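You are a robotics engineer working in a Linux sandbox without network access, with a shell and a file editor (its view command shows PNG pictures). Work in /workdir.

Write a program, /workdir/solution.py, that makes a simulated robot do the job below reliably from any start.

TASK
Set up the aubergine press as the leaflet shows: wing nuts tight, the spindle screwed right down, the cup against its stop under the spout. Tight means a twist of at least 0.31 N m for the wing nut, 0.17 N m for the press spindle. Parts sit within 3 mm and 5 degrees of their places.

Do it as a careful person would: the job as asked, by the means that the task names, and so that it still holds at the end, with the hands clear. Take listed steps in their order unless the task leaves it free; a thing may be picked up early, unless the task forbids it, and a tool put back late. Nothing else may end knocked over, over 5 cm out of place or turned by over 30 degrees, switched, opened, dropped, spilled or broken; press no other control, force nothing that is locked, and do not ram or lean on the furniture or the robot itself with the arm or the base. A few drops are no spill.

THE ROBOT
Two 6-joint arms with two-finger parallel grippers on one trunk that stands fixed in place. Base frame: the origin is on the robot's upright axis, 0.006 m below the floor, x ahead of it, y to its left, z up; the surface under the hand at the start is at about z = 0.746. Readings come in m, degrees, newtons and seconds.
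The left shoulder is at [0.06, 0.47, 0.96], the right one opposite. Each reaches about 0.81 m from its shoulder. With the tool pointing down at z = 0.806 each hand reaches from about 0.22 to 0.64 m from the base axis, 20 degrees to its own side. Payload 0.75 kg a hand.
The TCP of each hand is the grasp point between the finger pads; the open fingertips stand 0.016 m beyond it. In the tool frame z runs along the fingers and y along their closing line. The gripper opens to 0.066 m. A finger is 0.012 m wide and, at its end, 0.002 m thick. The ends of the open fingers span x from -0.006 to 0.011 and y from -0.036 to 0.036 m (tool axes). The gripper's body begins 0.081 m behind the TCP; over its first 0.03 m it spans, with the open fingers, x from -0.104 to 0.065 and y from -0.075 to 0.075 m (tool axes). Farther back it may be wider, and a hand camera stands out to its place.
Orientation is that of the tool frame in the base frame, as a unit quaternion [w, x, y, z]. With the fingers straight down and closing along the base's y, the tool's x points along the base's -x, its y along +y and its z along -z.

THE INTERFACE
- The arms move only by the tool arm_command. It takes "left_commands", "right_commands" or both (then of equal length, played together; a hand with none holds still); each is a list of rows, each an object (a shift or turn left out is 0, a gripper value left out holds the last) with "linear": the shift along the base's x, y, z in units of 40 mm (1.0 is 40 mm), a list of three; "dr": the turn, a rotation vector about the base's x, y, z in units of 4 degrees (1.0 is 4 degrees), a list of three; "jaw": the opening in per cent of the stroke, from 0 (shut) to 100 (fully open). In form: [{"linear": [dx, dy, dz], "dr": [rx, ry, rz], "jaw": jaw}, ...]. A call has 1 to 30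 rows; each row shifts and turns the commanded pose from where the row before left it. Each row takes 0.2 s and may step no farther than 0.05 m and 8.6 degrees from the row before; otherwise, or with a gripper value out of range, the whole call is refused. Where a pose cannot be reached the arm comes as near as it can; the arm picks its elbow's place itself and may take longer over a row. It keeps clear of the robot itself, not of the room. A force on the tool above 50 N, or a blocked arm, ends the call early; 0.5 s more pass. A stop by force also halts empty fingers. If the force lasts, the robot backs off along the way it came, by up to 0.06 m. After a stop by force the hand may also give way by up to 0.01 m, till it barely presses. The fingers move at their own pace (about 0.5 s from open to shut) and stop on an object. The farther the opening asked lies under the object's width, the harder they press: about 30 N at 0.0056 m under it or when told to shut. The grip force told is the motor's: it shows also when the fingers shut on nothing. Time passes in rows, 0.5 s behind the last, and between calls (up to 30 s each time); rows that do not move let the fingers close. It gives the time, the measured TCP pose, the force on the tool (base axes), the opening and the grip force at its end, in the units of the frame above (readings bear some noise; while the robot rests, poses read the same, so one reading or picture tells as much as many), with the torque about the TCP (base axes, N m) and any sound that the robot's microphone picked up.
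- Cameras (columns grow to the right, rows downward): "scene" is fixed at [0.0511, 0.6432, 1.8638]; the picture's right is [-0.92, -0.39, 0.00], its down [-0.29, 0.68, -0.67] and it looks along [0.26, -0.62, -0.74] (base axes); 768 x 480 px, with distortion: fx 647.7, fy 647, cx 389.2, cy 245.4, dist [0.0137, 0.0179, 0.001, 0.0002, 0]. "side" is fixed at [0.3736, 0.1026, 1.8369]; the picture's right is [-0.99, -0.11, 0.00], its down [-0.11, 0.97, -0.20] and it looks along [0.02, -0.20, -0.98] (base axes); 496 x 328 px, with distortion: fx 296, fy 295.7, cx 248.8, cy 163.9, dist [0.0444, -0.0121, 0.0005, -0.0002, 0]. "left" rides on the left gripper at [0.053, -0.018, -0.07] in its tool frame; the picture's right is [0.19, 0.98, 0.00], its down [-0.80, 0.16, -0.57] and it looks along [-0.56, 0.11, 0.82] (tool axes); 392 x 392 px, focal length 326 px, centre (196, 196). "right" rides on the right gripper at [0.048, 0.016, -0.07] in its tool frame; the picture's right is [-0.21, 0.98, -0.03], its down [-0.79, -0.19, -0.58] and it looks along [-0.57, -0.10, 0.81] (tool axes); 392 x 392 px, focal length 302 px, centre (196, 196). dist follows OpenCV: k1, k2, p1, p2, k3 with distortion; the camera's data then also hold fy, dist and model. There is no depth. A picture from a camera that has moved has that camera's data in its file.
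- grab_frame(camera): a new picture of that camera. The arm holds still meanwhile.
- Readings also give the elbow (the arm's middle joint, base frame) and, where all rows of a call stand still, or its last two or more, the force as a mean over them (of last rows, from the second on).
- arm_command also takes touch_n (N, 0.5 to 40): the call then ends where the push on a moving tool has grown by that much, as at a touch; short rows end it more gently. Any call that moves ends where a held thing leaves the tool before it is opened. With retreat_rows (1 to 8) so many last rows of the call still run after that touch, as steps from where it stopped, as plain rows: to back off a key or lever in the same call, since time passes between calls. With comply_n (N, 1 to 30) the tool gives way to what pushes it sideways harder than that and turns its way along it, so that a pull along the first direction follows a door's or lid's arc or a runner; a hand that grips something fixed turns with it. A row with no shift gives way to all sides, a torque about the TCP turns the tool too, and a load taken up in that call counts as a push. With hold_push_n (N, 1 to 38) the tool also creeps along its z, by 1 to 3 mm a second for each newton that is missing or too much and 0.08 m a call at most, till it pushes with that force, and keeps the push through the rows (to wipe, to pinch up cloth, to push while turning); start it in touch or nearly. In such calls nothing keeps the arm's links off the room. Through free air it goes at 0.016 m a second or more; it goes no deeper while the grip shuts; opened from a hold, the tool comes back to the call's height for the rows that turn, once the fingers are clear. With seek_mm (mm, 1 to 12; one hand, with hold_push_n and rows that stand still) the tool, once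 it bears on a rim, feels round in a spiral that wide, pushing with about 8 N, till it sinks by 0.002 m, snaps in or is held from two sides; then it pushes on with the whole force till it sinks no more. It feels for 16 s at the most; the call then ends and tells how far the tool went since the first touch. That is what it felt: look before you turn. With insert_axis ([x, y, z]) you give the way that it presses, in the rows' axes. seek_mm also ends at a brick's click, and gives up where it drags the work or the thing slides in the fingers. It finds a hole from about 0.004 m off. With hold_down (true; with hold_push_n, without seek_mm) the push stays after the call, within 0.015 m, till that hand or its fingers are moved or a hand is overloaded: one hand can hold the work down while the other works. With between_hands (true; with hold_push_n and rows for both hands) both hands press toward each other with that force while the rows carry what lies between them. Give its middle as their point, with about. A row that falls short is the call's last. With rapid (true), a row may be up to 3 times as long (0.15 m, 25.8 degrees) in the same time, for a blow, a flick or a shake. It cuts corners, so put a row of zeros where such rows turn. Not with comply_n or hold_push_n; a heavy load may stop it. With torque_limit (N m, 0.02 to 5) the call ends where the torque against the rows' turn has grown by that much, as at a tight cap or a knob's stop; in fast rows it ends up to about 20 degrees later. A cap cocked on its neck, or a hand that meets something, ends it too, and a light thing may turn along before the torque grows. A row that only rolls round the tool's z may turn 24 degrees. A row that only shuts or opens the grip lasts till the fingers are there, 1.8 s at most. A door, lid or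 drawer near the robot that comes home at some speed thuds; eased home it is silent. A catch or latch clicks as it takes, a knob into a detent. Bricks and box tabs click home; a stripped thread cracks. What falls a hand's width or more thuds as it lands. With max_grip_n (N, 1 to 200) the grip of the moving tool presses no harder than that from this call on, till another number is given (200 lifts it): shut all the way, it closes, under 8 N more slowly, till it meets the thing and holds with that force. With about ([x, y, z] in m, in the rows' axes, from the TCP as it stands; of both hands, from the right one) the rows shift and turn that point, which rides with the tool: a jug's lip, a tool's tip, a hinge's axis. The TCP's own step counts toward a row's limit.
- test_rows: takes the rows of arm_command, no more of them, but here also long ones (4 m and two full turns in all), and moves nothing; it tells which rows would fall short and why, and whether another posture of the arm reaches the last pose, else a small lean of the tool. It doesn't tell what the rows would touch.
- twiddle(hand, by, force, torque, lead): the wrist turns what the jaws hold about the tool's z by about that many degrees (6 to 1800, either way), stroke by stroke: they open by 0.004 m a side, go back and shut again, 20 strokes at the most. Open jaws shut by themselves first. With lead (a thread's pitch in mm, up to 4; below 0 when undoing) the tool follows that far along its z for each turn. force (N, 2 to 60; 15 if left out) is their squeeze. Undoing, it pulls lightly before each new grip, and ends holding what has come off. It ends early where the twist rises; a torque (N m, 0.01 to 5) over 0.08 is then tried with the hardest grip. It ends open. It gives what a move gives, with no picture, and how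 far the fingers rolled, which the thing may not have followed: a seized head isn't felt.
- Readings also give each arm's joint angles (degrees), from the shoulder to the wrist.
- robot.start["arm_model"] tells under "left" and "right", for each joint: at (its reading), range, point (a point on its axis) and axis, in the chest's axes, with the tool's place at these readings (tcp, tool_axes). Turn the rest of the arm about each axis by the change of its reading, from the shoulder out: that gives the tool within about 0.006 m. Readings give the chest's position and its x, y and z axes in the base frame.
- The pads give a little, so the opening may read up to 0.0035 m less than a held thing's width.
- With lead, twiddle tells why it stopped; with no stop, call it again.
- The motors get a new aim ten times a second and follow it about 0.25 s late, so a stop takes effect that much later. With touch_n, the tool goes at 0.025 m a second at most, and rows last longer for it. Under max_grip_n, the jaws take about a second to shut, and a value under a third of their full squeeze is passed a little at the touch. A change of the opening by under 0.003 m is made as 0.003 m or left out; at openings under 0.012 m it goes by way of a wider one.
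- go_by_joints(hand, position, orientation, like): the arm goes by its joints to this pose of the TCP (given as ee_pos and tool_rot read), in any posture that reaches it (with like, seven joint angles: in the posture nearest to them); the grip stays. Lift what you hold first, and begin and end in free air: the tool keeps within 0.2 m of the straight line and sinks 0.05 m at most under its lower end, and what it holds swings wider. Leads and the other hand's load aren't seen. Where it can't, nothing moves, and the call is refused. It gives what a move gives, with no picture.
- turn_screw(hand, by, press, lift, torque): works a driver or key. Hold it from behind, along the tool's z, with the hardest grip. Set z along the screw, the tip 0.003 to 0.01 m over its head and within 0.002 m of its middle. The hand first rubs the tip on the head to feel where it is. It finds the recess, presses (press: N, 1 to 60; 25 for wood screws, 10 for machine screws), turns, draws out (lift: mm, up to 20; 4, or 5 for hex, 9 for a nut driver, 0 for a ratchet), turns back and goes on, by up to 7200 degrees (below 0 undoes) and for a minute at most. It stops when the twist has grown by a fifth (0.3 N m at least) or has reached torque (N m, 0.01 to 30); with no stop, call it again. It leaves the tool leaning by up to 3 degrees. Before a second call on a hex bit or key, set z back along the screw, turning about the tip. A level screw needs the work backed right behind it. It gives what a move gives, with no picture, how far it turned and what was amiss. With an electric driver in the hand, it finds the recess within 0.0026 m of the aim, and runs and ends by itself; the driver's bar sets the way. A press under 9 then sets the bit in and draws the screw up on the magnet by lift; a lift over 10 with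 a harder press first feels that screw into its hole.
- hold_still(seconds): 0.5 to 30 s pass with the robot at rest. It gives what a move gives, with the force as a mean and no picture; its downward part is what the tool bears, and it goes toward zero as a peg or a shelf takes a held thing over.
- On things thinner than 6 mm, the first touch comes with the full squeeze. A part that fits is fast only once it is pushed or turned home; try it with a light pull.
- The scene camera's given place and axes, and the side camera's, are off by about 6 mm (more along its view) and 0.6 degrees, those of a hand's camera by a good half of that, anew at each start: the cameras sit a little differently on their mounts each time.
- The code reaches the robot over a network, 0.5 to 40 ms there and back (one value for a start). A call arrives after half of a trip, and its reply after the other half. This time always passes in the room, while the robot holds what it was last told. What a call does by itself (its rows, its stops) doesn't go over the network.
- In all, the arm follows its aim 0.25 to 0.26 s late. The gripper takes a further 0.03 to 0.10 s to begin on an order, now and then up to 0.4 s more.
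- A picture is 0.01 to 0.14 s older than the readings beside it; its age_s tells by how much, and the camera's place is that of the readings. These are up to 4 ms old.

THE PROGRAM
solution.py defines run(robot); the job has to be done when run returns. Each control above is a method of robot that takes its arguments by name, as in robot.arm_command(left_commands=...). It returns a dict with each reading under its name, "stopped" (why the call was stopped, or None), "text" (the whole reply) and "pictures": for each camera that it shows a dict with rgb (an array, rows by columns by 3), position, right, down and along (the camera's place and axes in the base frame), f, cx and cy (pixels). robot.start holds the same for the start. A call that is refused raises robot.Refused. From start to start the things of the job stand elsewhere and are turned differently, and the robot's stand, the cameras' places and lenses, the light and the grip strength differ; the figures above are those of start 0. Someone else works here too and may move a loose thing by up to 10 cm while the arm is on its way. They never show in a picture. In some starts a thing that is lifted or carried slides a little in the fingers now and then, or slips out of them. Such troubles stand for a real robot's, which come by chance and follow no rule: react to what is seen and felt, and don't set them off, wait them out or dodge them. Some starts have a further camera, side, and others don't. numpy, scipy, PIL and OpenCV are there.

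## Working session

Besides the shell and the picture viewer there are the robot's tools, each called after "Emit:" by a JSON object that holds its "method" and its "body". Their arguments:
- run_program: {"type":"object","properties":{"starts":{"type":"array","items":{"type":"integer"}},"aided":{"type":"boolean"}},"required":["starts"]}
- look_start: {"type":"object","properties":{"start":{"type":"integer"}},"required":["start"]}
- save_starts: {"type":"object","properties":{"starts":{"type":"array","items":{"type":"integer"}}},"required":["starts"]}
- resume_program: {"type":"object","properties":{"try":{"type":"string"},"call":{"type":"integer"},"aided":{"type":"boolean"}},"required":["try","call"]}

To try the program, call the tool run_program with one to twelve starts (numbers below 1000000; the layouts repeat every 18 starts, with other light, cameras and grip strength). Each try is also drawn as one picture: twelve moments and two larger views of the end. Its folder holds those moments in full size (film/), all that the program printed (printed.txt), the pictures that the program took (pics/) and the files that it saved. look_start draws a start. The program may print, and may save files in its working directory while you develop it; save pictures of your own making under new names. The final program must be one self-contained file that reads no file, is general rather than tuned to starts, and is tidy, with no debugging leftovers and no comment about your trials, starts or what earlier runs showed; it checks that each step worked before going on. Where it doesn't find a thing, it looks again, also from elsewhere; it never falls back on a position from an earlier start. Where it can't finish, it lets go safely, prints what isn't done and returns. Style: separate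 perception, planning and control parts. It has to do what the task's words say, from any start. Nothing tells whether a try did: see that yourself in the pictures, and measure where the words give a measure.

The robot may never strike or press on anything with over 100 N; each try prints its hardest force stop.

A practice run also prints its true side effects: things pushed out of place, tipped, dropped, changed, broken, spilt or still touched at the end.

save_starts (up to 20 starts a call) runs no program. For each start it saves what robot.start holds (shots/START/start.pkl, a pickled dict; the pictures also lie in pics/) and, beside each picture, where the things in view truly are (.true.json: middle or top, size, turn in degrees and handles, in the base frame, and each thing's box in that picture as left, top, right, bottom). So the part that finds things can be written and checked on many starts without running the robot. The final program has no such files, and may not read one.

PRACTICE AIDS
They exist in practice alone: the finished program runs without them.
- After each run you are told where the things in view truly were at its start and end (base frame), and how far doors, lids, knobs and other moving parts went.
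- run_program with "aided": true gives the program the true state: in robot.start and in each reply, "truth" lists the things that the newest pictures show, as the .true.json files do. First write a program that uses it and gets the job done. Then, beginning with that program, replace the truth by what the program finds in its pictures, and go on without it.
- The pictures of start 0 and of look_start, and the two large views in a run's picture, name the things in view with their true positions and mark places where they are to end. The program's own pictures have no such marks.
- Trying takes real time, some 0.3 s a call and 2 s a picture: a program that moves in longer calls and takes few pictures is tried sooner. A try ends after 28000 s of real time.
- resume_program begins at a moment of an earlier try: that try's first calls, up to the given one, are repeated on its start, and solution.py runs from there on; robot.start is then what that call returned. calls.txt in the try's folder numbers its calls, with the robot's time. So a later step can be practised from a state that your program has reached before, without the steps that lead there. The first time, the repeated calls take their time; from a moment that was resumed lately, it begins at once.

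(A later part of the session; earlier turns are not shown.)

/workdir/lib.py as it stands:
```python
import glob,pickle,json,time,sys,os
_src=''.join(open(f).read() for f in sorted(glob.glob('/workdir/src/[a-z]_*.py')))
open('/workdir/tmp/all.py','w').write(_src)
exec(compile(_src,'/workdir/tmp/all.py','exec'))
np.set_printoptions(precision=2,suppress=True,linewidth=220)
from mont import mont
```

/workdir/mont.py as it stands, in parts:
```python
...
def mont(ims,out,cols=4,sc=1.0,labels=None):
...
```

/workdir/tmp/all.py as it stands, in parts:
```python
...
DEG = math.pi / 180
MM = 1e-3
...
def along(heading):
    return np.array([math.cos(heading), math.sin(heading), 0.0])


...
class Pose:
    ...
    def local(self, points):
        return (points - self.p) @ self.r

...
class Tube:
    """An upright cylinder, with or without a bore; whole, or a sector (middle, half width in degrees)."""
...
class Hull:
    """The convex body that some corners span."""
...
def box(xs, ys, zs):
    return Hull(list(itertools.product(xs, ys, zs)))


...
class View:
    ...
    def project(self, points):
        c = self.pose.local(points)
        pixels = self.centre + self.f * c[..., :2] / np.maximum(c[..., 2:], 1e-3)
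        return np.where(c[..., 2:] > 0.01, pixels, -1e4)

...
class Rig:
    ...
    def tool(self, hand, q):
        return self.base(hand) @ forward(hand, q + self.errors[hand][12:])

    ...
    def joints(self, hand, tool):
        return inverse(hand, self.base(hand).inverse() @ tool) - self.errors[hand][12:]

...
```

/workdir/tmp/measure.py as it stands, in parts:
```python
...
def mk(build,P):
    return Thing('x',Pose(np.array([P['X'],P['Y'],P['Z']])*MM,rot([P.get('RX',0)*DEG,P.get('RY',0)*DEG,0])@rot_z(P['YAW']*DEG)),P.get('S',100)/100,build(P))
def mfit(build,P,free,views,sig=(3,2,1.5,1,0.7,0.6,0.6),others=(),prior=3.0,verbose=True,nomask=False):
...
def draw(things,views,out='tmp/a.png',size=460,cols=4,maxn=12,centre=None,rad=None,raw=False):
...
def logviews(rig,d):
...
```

View /workdir/tmp/a.png

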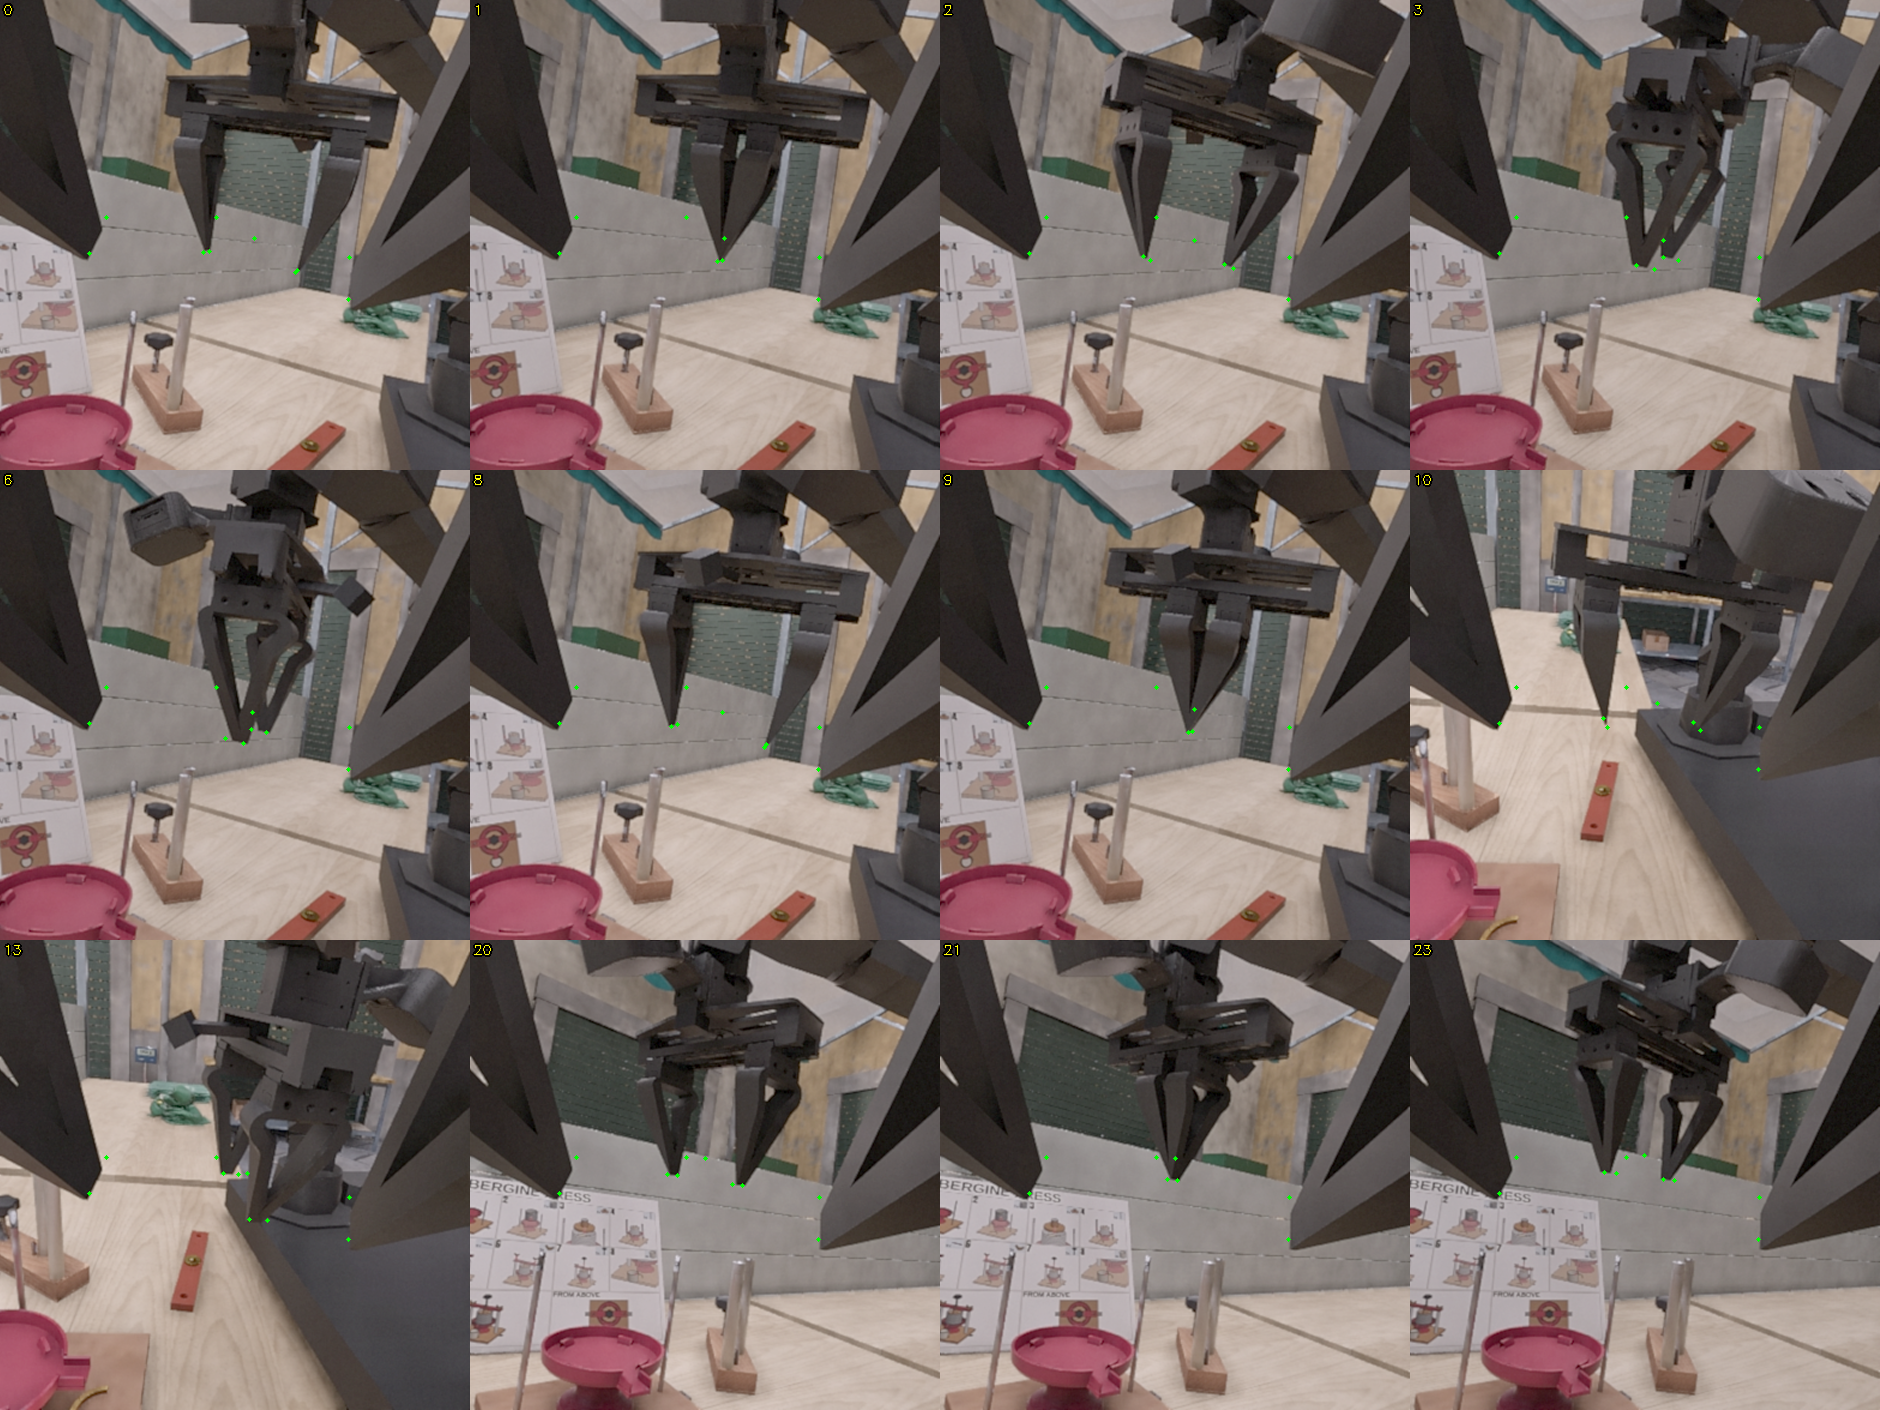

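```bash
cd /workdir && cat >> tmp/measure.py <<'EOF'
def rectify(v,T,ax,lev,ur,zr,k,grid=10,gamma=0.6):
    us=np.arange(ur[0],ur[1],1/k); zs=np.arange(zr[0],zr[1],np.sign(zr[1]-zr[0])/k); U,Z=np.meshgrid(us,zs)
    P=np.stack({0:[U,0*U+lev,Z],1:[0*U+lev,U,Z],2:[U,Z,0*U+lev]}[ax],-1)*MM
    px=v.project(T@P).astype(np.float32); im=cv2.remap(v.rgb[...,::-1],px,None,cv2.INTER_CUBIC); im=(255*(im/255.)**gamma).astype(np.uint8)
    for u in range(int(np.ceil(ur[0]/grid))*grid,ur[1],grid):
        cv2.putText(im,str(u),(int((u-ur[0])*k)-8,im.shape[0]-4),0,0.33,(0,255,255))
        for z in range(int(np.ceil(min(zr)/grid))*grid,max(zr),grid): cv2.circle(im,(int((u-ur[0])*k),int(abs(z-zr[0])*k)),1,(0,255,0),-1)
    for z in range(int(np.ceil(min(zr)/grid))*grid,max(zr),grid): cv2.putText(im,str(z),(0,int(abs(z-zr[0])*k)+3),0,0.33,(0,255,255))
    return im
EOF
cat > tmp/m2.py <<'EOF'
from measure import *
rig,views,truth=pickle.load(open('tmp/cal0.pkl','rb'))
V=logviews(rig,'runs/006_start0')
I=[]
for i,ax,lev,ur,zr,k,g in ((8,1,0,(-90,90),(-160,30),3,20),(9,1,0,(-50,50),(-80,25),5.4,10),(6,0,0,(-115,75),(-165,25),3,20),(6,0,None,(-50,50),(-80,25),5.4,10),(13,0,None,(-50,50),(-80,25),5.4,10)):
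    v=V[i]; T=rig.tool('right',v.joints['right']); e=T.local(v.pose.p)/MM; print(i,e)
    I.append(rectify(v,T,ax,np.sign(e[1])*36 if lev is None else lev,ur,zr,k,g))
v=V[30]; T=rig.tool('right',v.joints['right']); print(v.name,v.openings,T.local(v.pose.p)/MM)
I.append(rectify(v,T,0,-33,(-50,50),(-80,25),5.4,10,0.45))
mont(I,'tmp/a.png',3)
EOF
python3 tmp/m2.py
```

```text
8 [261.28 -63.39 -25.73]
9 [261.54 -62.79 -22.63]
6 [ 62.62 261.54 -25.33]
6 [ 62.62 261.54 -25.33]
13 [  88.88 -223.88  -98.49]
right {'left': 0.066, 'right': 0.066} [ 48.02  14.62 -65.17]
```

View /workdir/tmp/a.png

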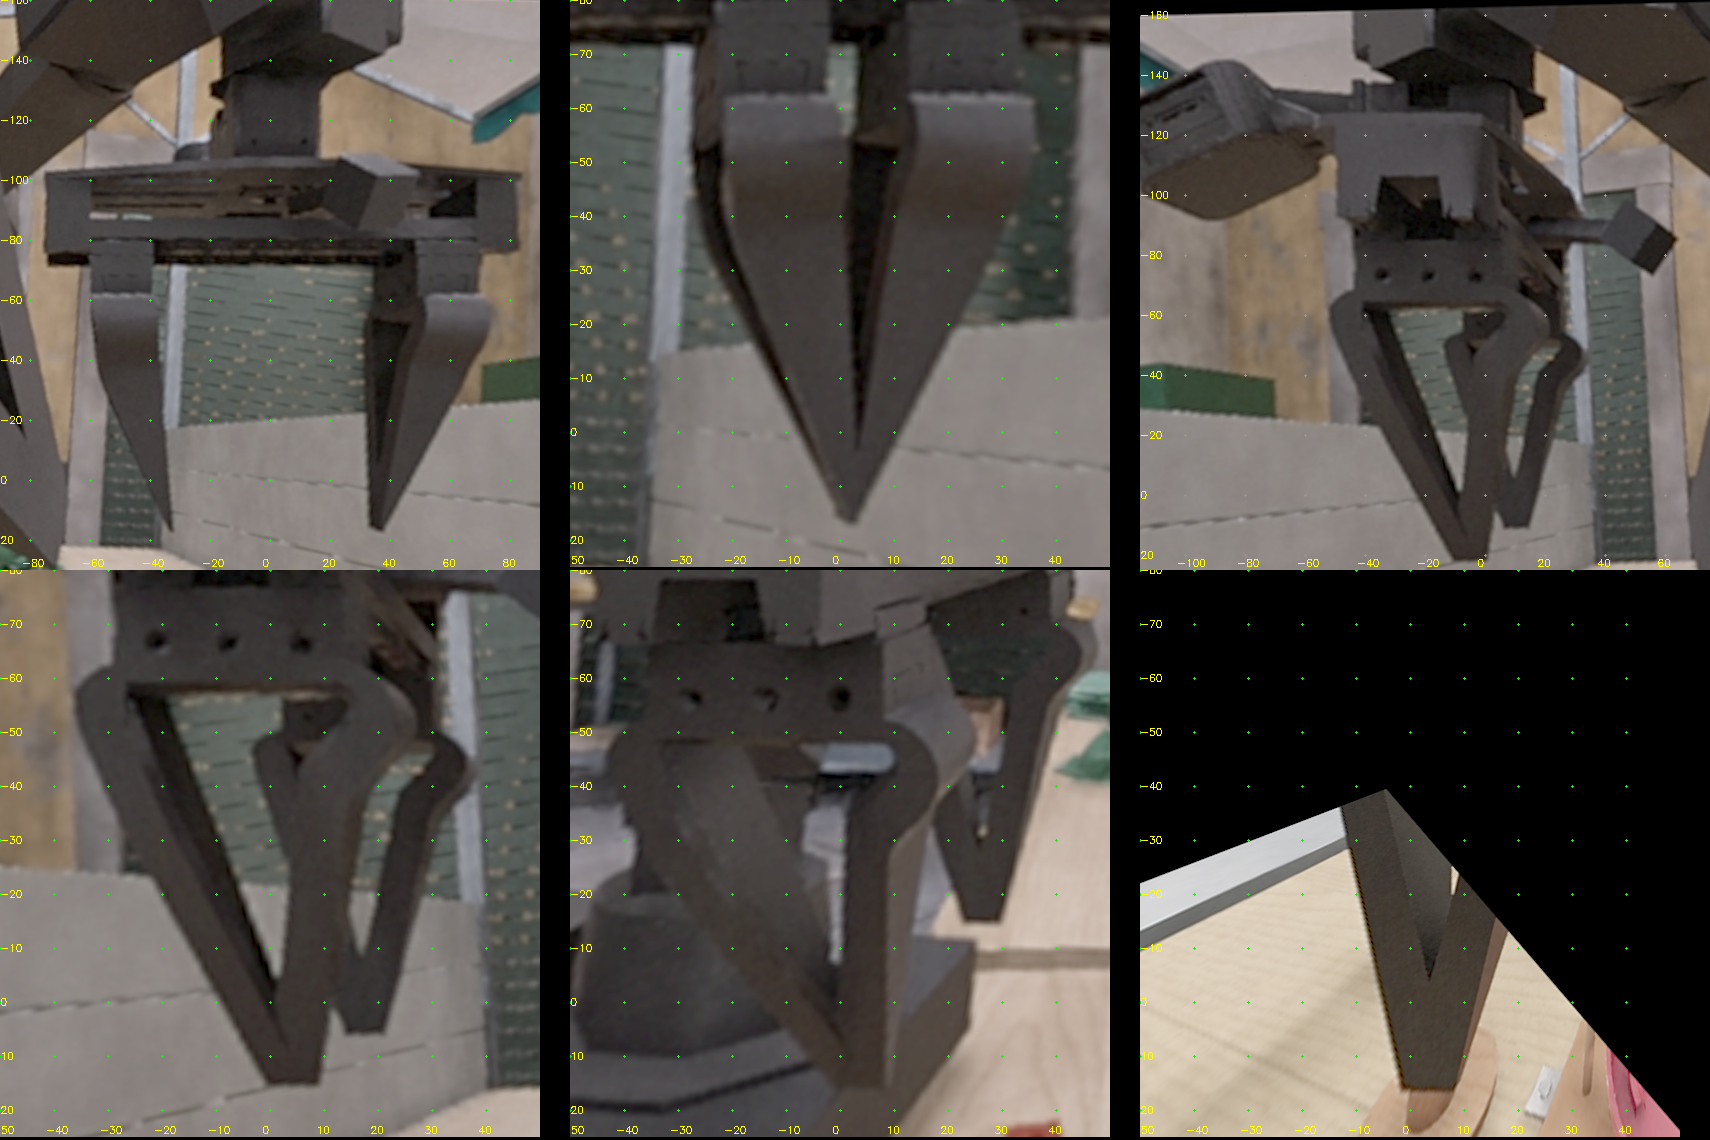

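```bash
cd /workdir && cat >> tmp/measure.py <<'EOF'
def basket(P): g=P.get; return [Tube(g('r'),0,g('h'),g('ri')),Tube(g('ri'),0,g('f'))]
def plunger(P): g=P.get; return [Tube(g('r'),0,g('t')),Tube(g('k'),g('t'),g('h'))]
def cup(P): g=P.get; return [Tube(g('r'),0,g('h'),g('ri')),Tube(g('ri'),0,g('f'))]
def tube(P): g=P.get; return [Tube(g('r'),0,g('h'),g('ri'))]
def nut(P):
    g=P.get
    return [Tube(g('r'),0,g('h'),g('ri'))]+[Hull([(s*g('x%d'%i),y*g('t'),g('z%d'%i)) for i in range(5) for y in (-1,1)]) for s in (-1,1)]
def bar(P):
    g=P.get
    return [box((-g('l'),g('l')),(-g('w'),g('w')),(0,g('t'))),Tube(g('r'),g('t'),g('h'),g('ri'))]+[Tube(g('hr'),g('t')-1,g('t'),at=(s*g('hx'),0)) for s in (-1,1)]
def spindle(P):
    g=P.get
    return [Tube(g('r'),0,g('z1')),Tube(g('n'),g('z1'),g('z2')),Tube(g('k'),g('z2'),g('h'))]+[Tube(g('lr'),g('z2'),g('h'),at=g('lc')*along(a*60*DEG)[:2]) for a in range(6)]
def block(P): g=P.get; return [box((-g('l'),g('l')),(-g('w'),g('w')),(0,g('t')))]
G={'press basket':(basket,dict(r=48.5,h=81,ri=46.5,f=50)),'wooden plunger':(plunger,dict(r=44,t=12,k=13,h=46)),'drip cup':(cup,dict(r=27.5,h=41,ri=25.5,f=2)),
'spacer tube':(tube,dict(r=10,h=158,ri=5.5)),'wing nut':(nut,dict(r=9,h=11,ri=4.8,t=2,x0=8,z0=1,x1=23,z1=14,x2=22,z2=22,x3=16,z3=23,x4=8,z4=11)),
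'crossbar':(bar,dict(l=109.5,w=17,t=12,r=13,h=18,ri=7,hr=5.5,hx=91.3)),'press spindle':(spindle,dict(r=6,z1=66,n=10,z2=80,k=22,h=96,lr=8.5,lc=20)),'peg block':(block,dict(l=100,w=30,t=32))}
def init(t): return dict(G[t['name']][1],X=t['centre'][0]/MM,Y=t['centre'][1]/MM,Z=t['foot_top_z'][0]/MM-0.6,YAW=t['yaw'])
EOF
cat > tmp/m2.py <<'EOF'
from measure import *
rig,views,truth=pickle.load(open('tmp/cal0.pkl','rb'))
V=views+logviews(rig,'runs/006_start0')[::10]+logviews(rig,'runs/003_start0')
I=[]
for t in truth:
    b=G[t['name']][0]; P=mfit(b,init(t),['X','Y','YAW'],V,sig=(1.5,1,0.7)); print(t['name'],t['centre'])
    I+=draw(mk(b,P),V,None,300,maxn=2)
mont(I,'tmp/a.png',6)
EOF
python3 tmp/m2.py
```

```text
n 5100 hit 0.79 rms 0.73 X=420.83(0.01) Y=102.51(0.02) YAW=-104.01(3.00)
press basket [0.42, 0.106, 0.787]
n 4401 hit 0.72 rms 0.71 X=546.07(0.02) Y=37.18(0.02) YAW=-103.98(3.00)
wooden plunger [0.544, 0.041, 0.769]
n 3074 hit 0.75 rms 0.59 X=492.85(0.02) Y=-378.82(0.02) YAW=-11.00(3.00)
spacer tube [0.493, -0.374, 0.858]
n 3101 hit 0.70 rms 0.58 X=515.37(0.02) Y=-441.46(0.02) YAW=5.00(3.00)
spacer tube [0.516, -0.437, 0.858]
n 4130 hit 0.84 rms 0.47 X=285.18(0.02) Y=-415.55(0.03) YAW=-109.13(0.02)
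crossbar [0.285, -0.41, 0.756]
n 3419 hit 0.72 rms 0.79 X=666.55(0.03) Y=164.13(0.03) YAW=-132.99(3.00)
drip cup [0.663, 0.167, 0.767]
n 3886 hit 0.61 rms 0.65 X=497.95(0.02) Y=161.03(0.03) YAW=-103.83(0.09)
wing nut [0.497, 0.165, 0.758]
n 4357 hit 0.70 rms 0.64 X=646.76(0.03) Y=75.52(0.02) YAW=-131.51(0.10)
wing nut [0.646, 0.079, 0.758]
n 6990 hit 0.41 rms 0.75 X=583.33(0.03) Y=-490.84(0.03) YAW=-147.68(0.13)
press spindle [0.585, -0.49, 0.8]
```

View /workdir/tmp/a.png

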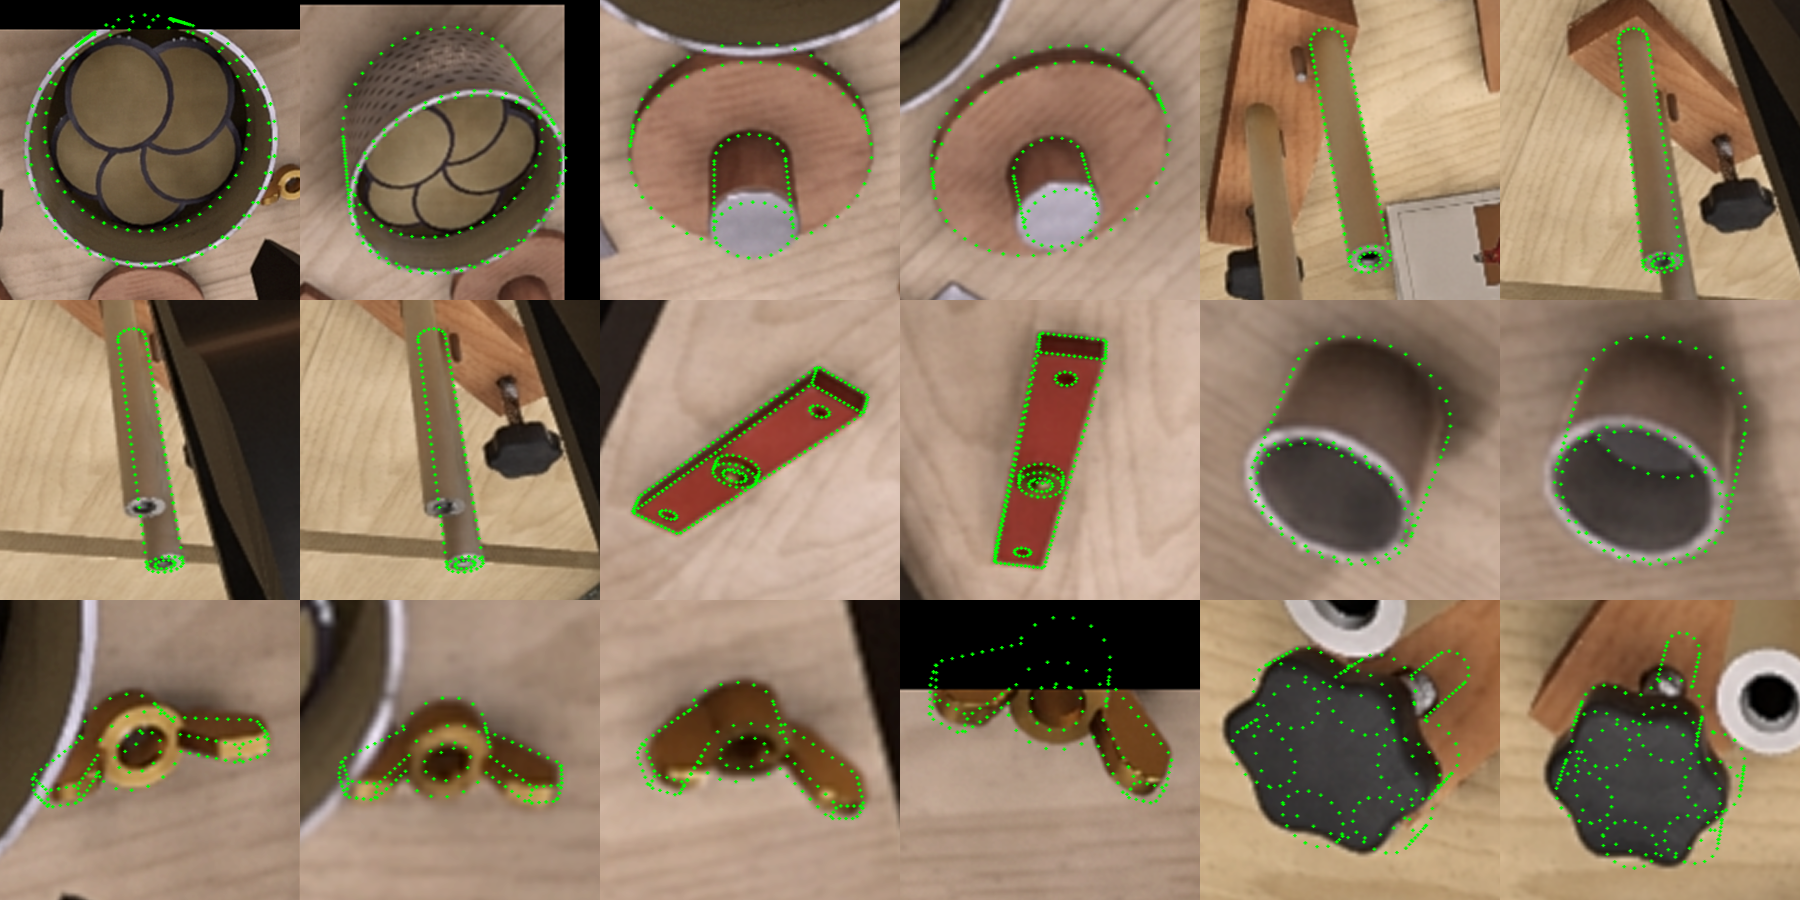

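```bash
cd /workdir && python3 - <<'EOF'
import json,glob
for s in range(18):
    T={}
    for f in glob.glob(f'shots/{s}/pics/*.true.json'):
        for t in json.load(open(f))['things']: T[t['name']]=t
    print(s,' | '.join('%s %s %s %s'%(n[-7:],T[n]['centre'],T[n]['size'],T[n]['yaw']) for n in T if n in('press leaflet','peg block')),'bar',T['crossbar']['size'],'tube',T['spacer tube']['size'][2],[n for n in T if n not in 'press leaflet peg block press basket wooden plunger spacer tube crossbar drip cup wing nut press spindle'])
import pickle
for d in sorted(glob.glob('runs/004*')):
    st,log=pickle.load(open(d+'/log.pkl','rb')); T={}
    for l in log:
        for t in l[2].get('truth') or []: T[t['name']]=t
    print(d,[T[n] for n in T if n not in 'press basket wooden plunger spacer tube crossbar drip cup wing nut press spindle'])
EOF
```

```text
0  bar [0.219, 0.034, 0.018] tube 0.158 []
1  bar [0.205, 0.032, 0.017] tube 0.148 []
2  bar [0.218, 0.034, 0.018] tube 0.157 []
3  bar [0.218, 0.034, 0.018] tube 0.157 []
4  bar [0.217, 0.034, 0.018] tube 0.157 []
5 g block [0.561, -0.352, 0.774] [0.202, 0.061, 0.055] -110.0 bar [0.218, 0.034, 0.018] tube 0.157 []
6 g block [0.629, -0.313, 0.764] [0.203, 0.061, 0.055] -78.0 bar [0.219, 0.035, 0.018] tube 0.158 []
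7 g block [0.584, -0.36, 0.768] [0.185, 0.056, 0.05] -112.0 bar [0.2, 0.031, 0.017] tube 0.144 []
8  bar [0.205, 0.032, 0.017] tube 0.148 []
9  bar [0.211, 0.033, 0.018] tube 0.152 []
10  bar [0.204, 0.032, 0.017] tube 0.147 []
11 g block [0.638, -0.379, 0.773] [0.187, 0.056, 0.051] -99.0 bar [0.202, 0.032, 0.017] tube 0.146 []
12 g block [0.601, -0.305, 0.766] [0.185, 0.055, 0.05] -75.0 bar [0.2, 0.031, 0.017] tube 0.144 []
13  bar [0.209, 0.033, 0.017] tube 0.151 []
14 g block [0.532, -0.376, 0.758] [0.193, 0.058, 0.052] -110.0 bar [0.209, 0.033, 0.017] tube 0.151 []
15 g block [0.61, -0.357, 0.761] [0.194, 0.058, 0.052] -82.0 bar [0.209, 0.033, 0.017] tube 0.151 []
16 g block [0.6, -0.383, 0.763] [0.204, 0.061, 0.055] -105.0 bar [0.221, 0.035, 0.018] tube 0.159 []
17 g block [0.608, -0.3, 0.762] [0.197, 0.059, 0.053] -138.0 bar [0.213, 0.034, 0.018] tube 0.154 []
runs/004_start0 [{'name': 'peg block', 'centre': [0.542, -0.447, 0.774], 'size': [0.202, 0.061, 0.055], 'yaw': -46.0, 'tilt': 0, 'foot_top_z': [0.746, 0.801]}, {'name': 'press leaflet', 'centre': [0.828, -0.252, 0.88], 'size': [0.424, 0.195, 0.268], 'yaw': -111.0, 'tilt': 0, 'foot_top_z': [0.746, 1.014]}]
runs/004_start1 [{'name': 'peg block', 'centre': [0.587, -0.31, 0.775], 'size': [0.19, 0.057, 0.051], 'yaw': -121.0, 'tilt': 0, 'foot_top_z': [0.749, 0.8]}, {'name': 'press leaflet', 'centre': [0.878, -0.083, 0.89], 'size': [0.445, 0.204, 0.281], 'yaw': -91.0, 'tilt': 0, 'foot_top_z': [0.749, 1.03]}]
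runs/004_start2 [{'name': 'peg block', 'centre': [0.587, -0.273, 0.769], 'size': [0.202, 0.061, 0.055], 'yaw': -107.0, 'tilt': 0, 'foot_top_z': [0.742, 0.796]}, {'name': 'press leaflet', 'centre': [0.859, -0.09, 0.87], 'size': [0.406, 0.186, 0.257], 'yaw': -85.0, 'tilt': 0, 'foot_top_z': [0.742, 0.998]}]
runs/004_start7 [{'name': 'peg block', 'centre': [0.584, -0.36, 0.768], 'size': [0.185, 0.056, 0.05], 'yaw': -112.0, 'tilt': 0, 'foot_top_z': [0.743, 0.793]}, {'name': 'press leaflet', 'centre': [0.854, -0.054, 0.877], 'size': [0.423, 0.194, 0.267], 'yaw': -88.0, 'tilt': 0, 'foot_top_z': [0.743, 1.01]}]
```

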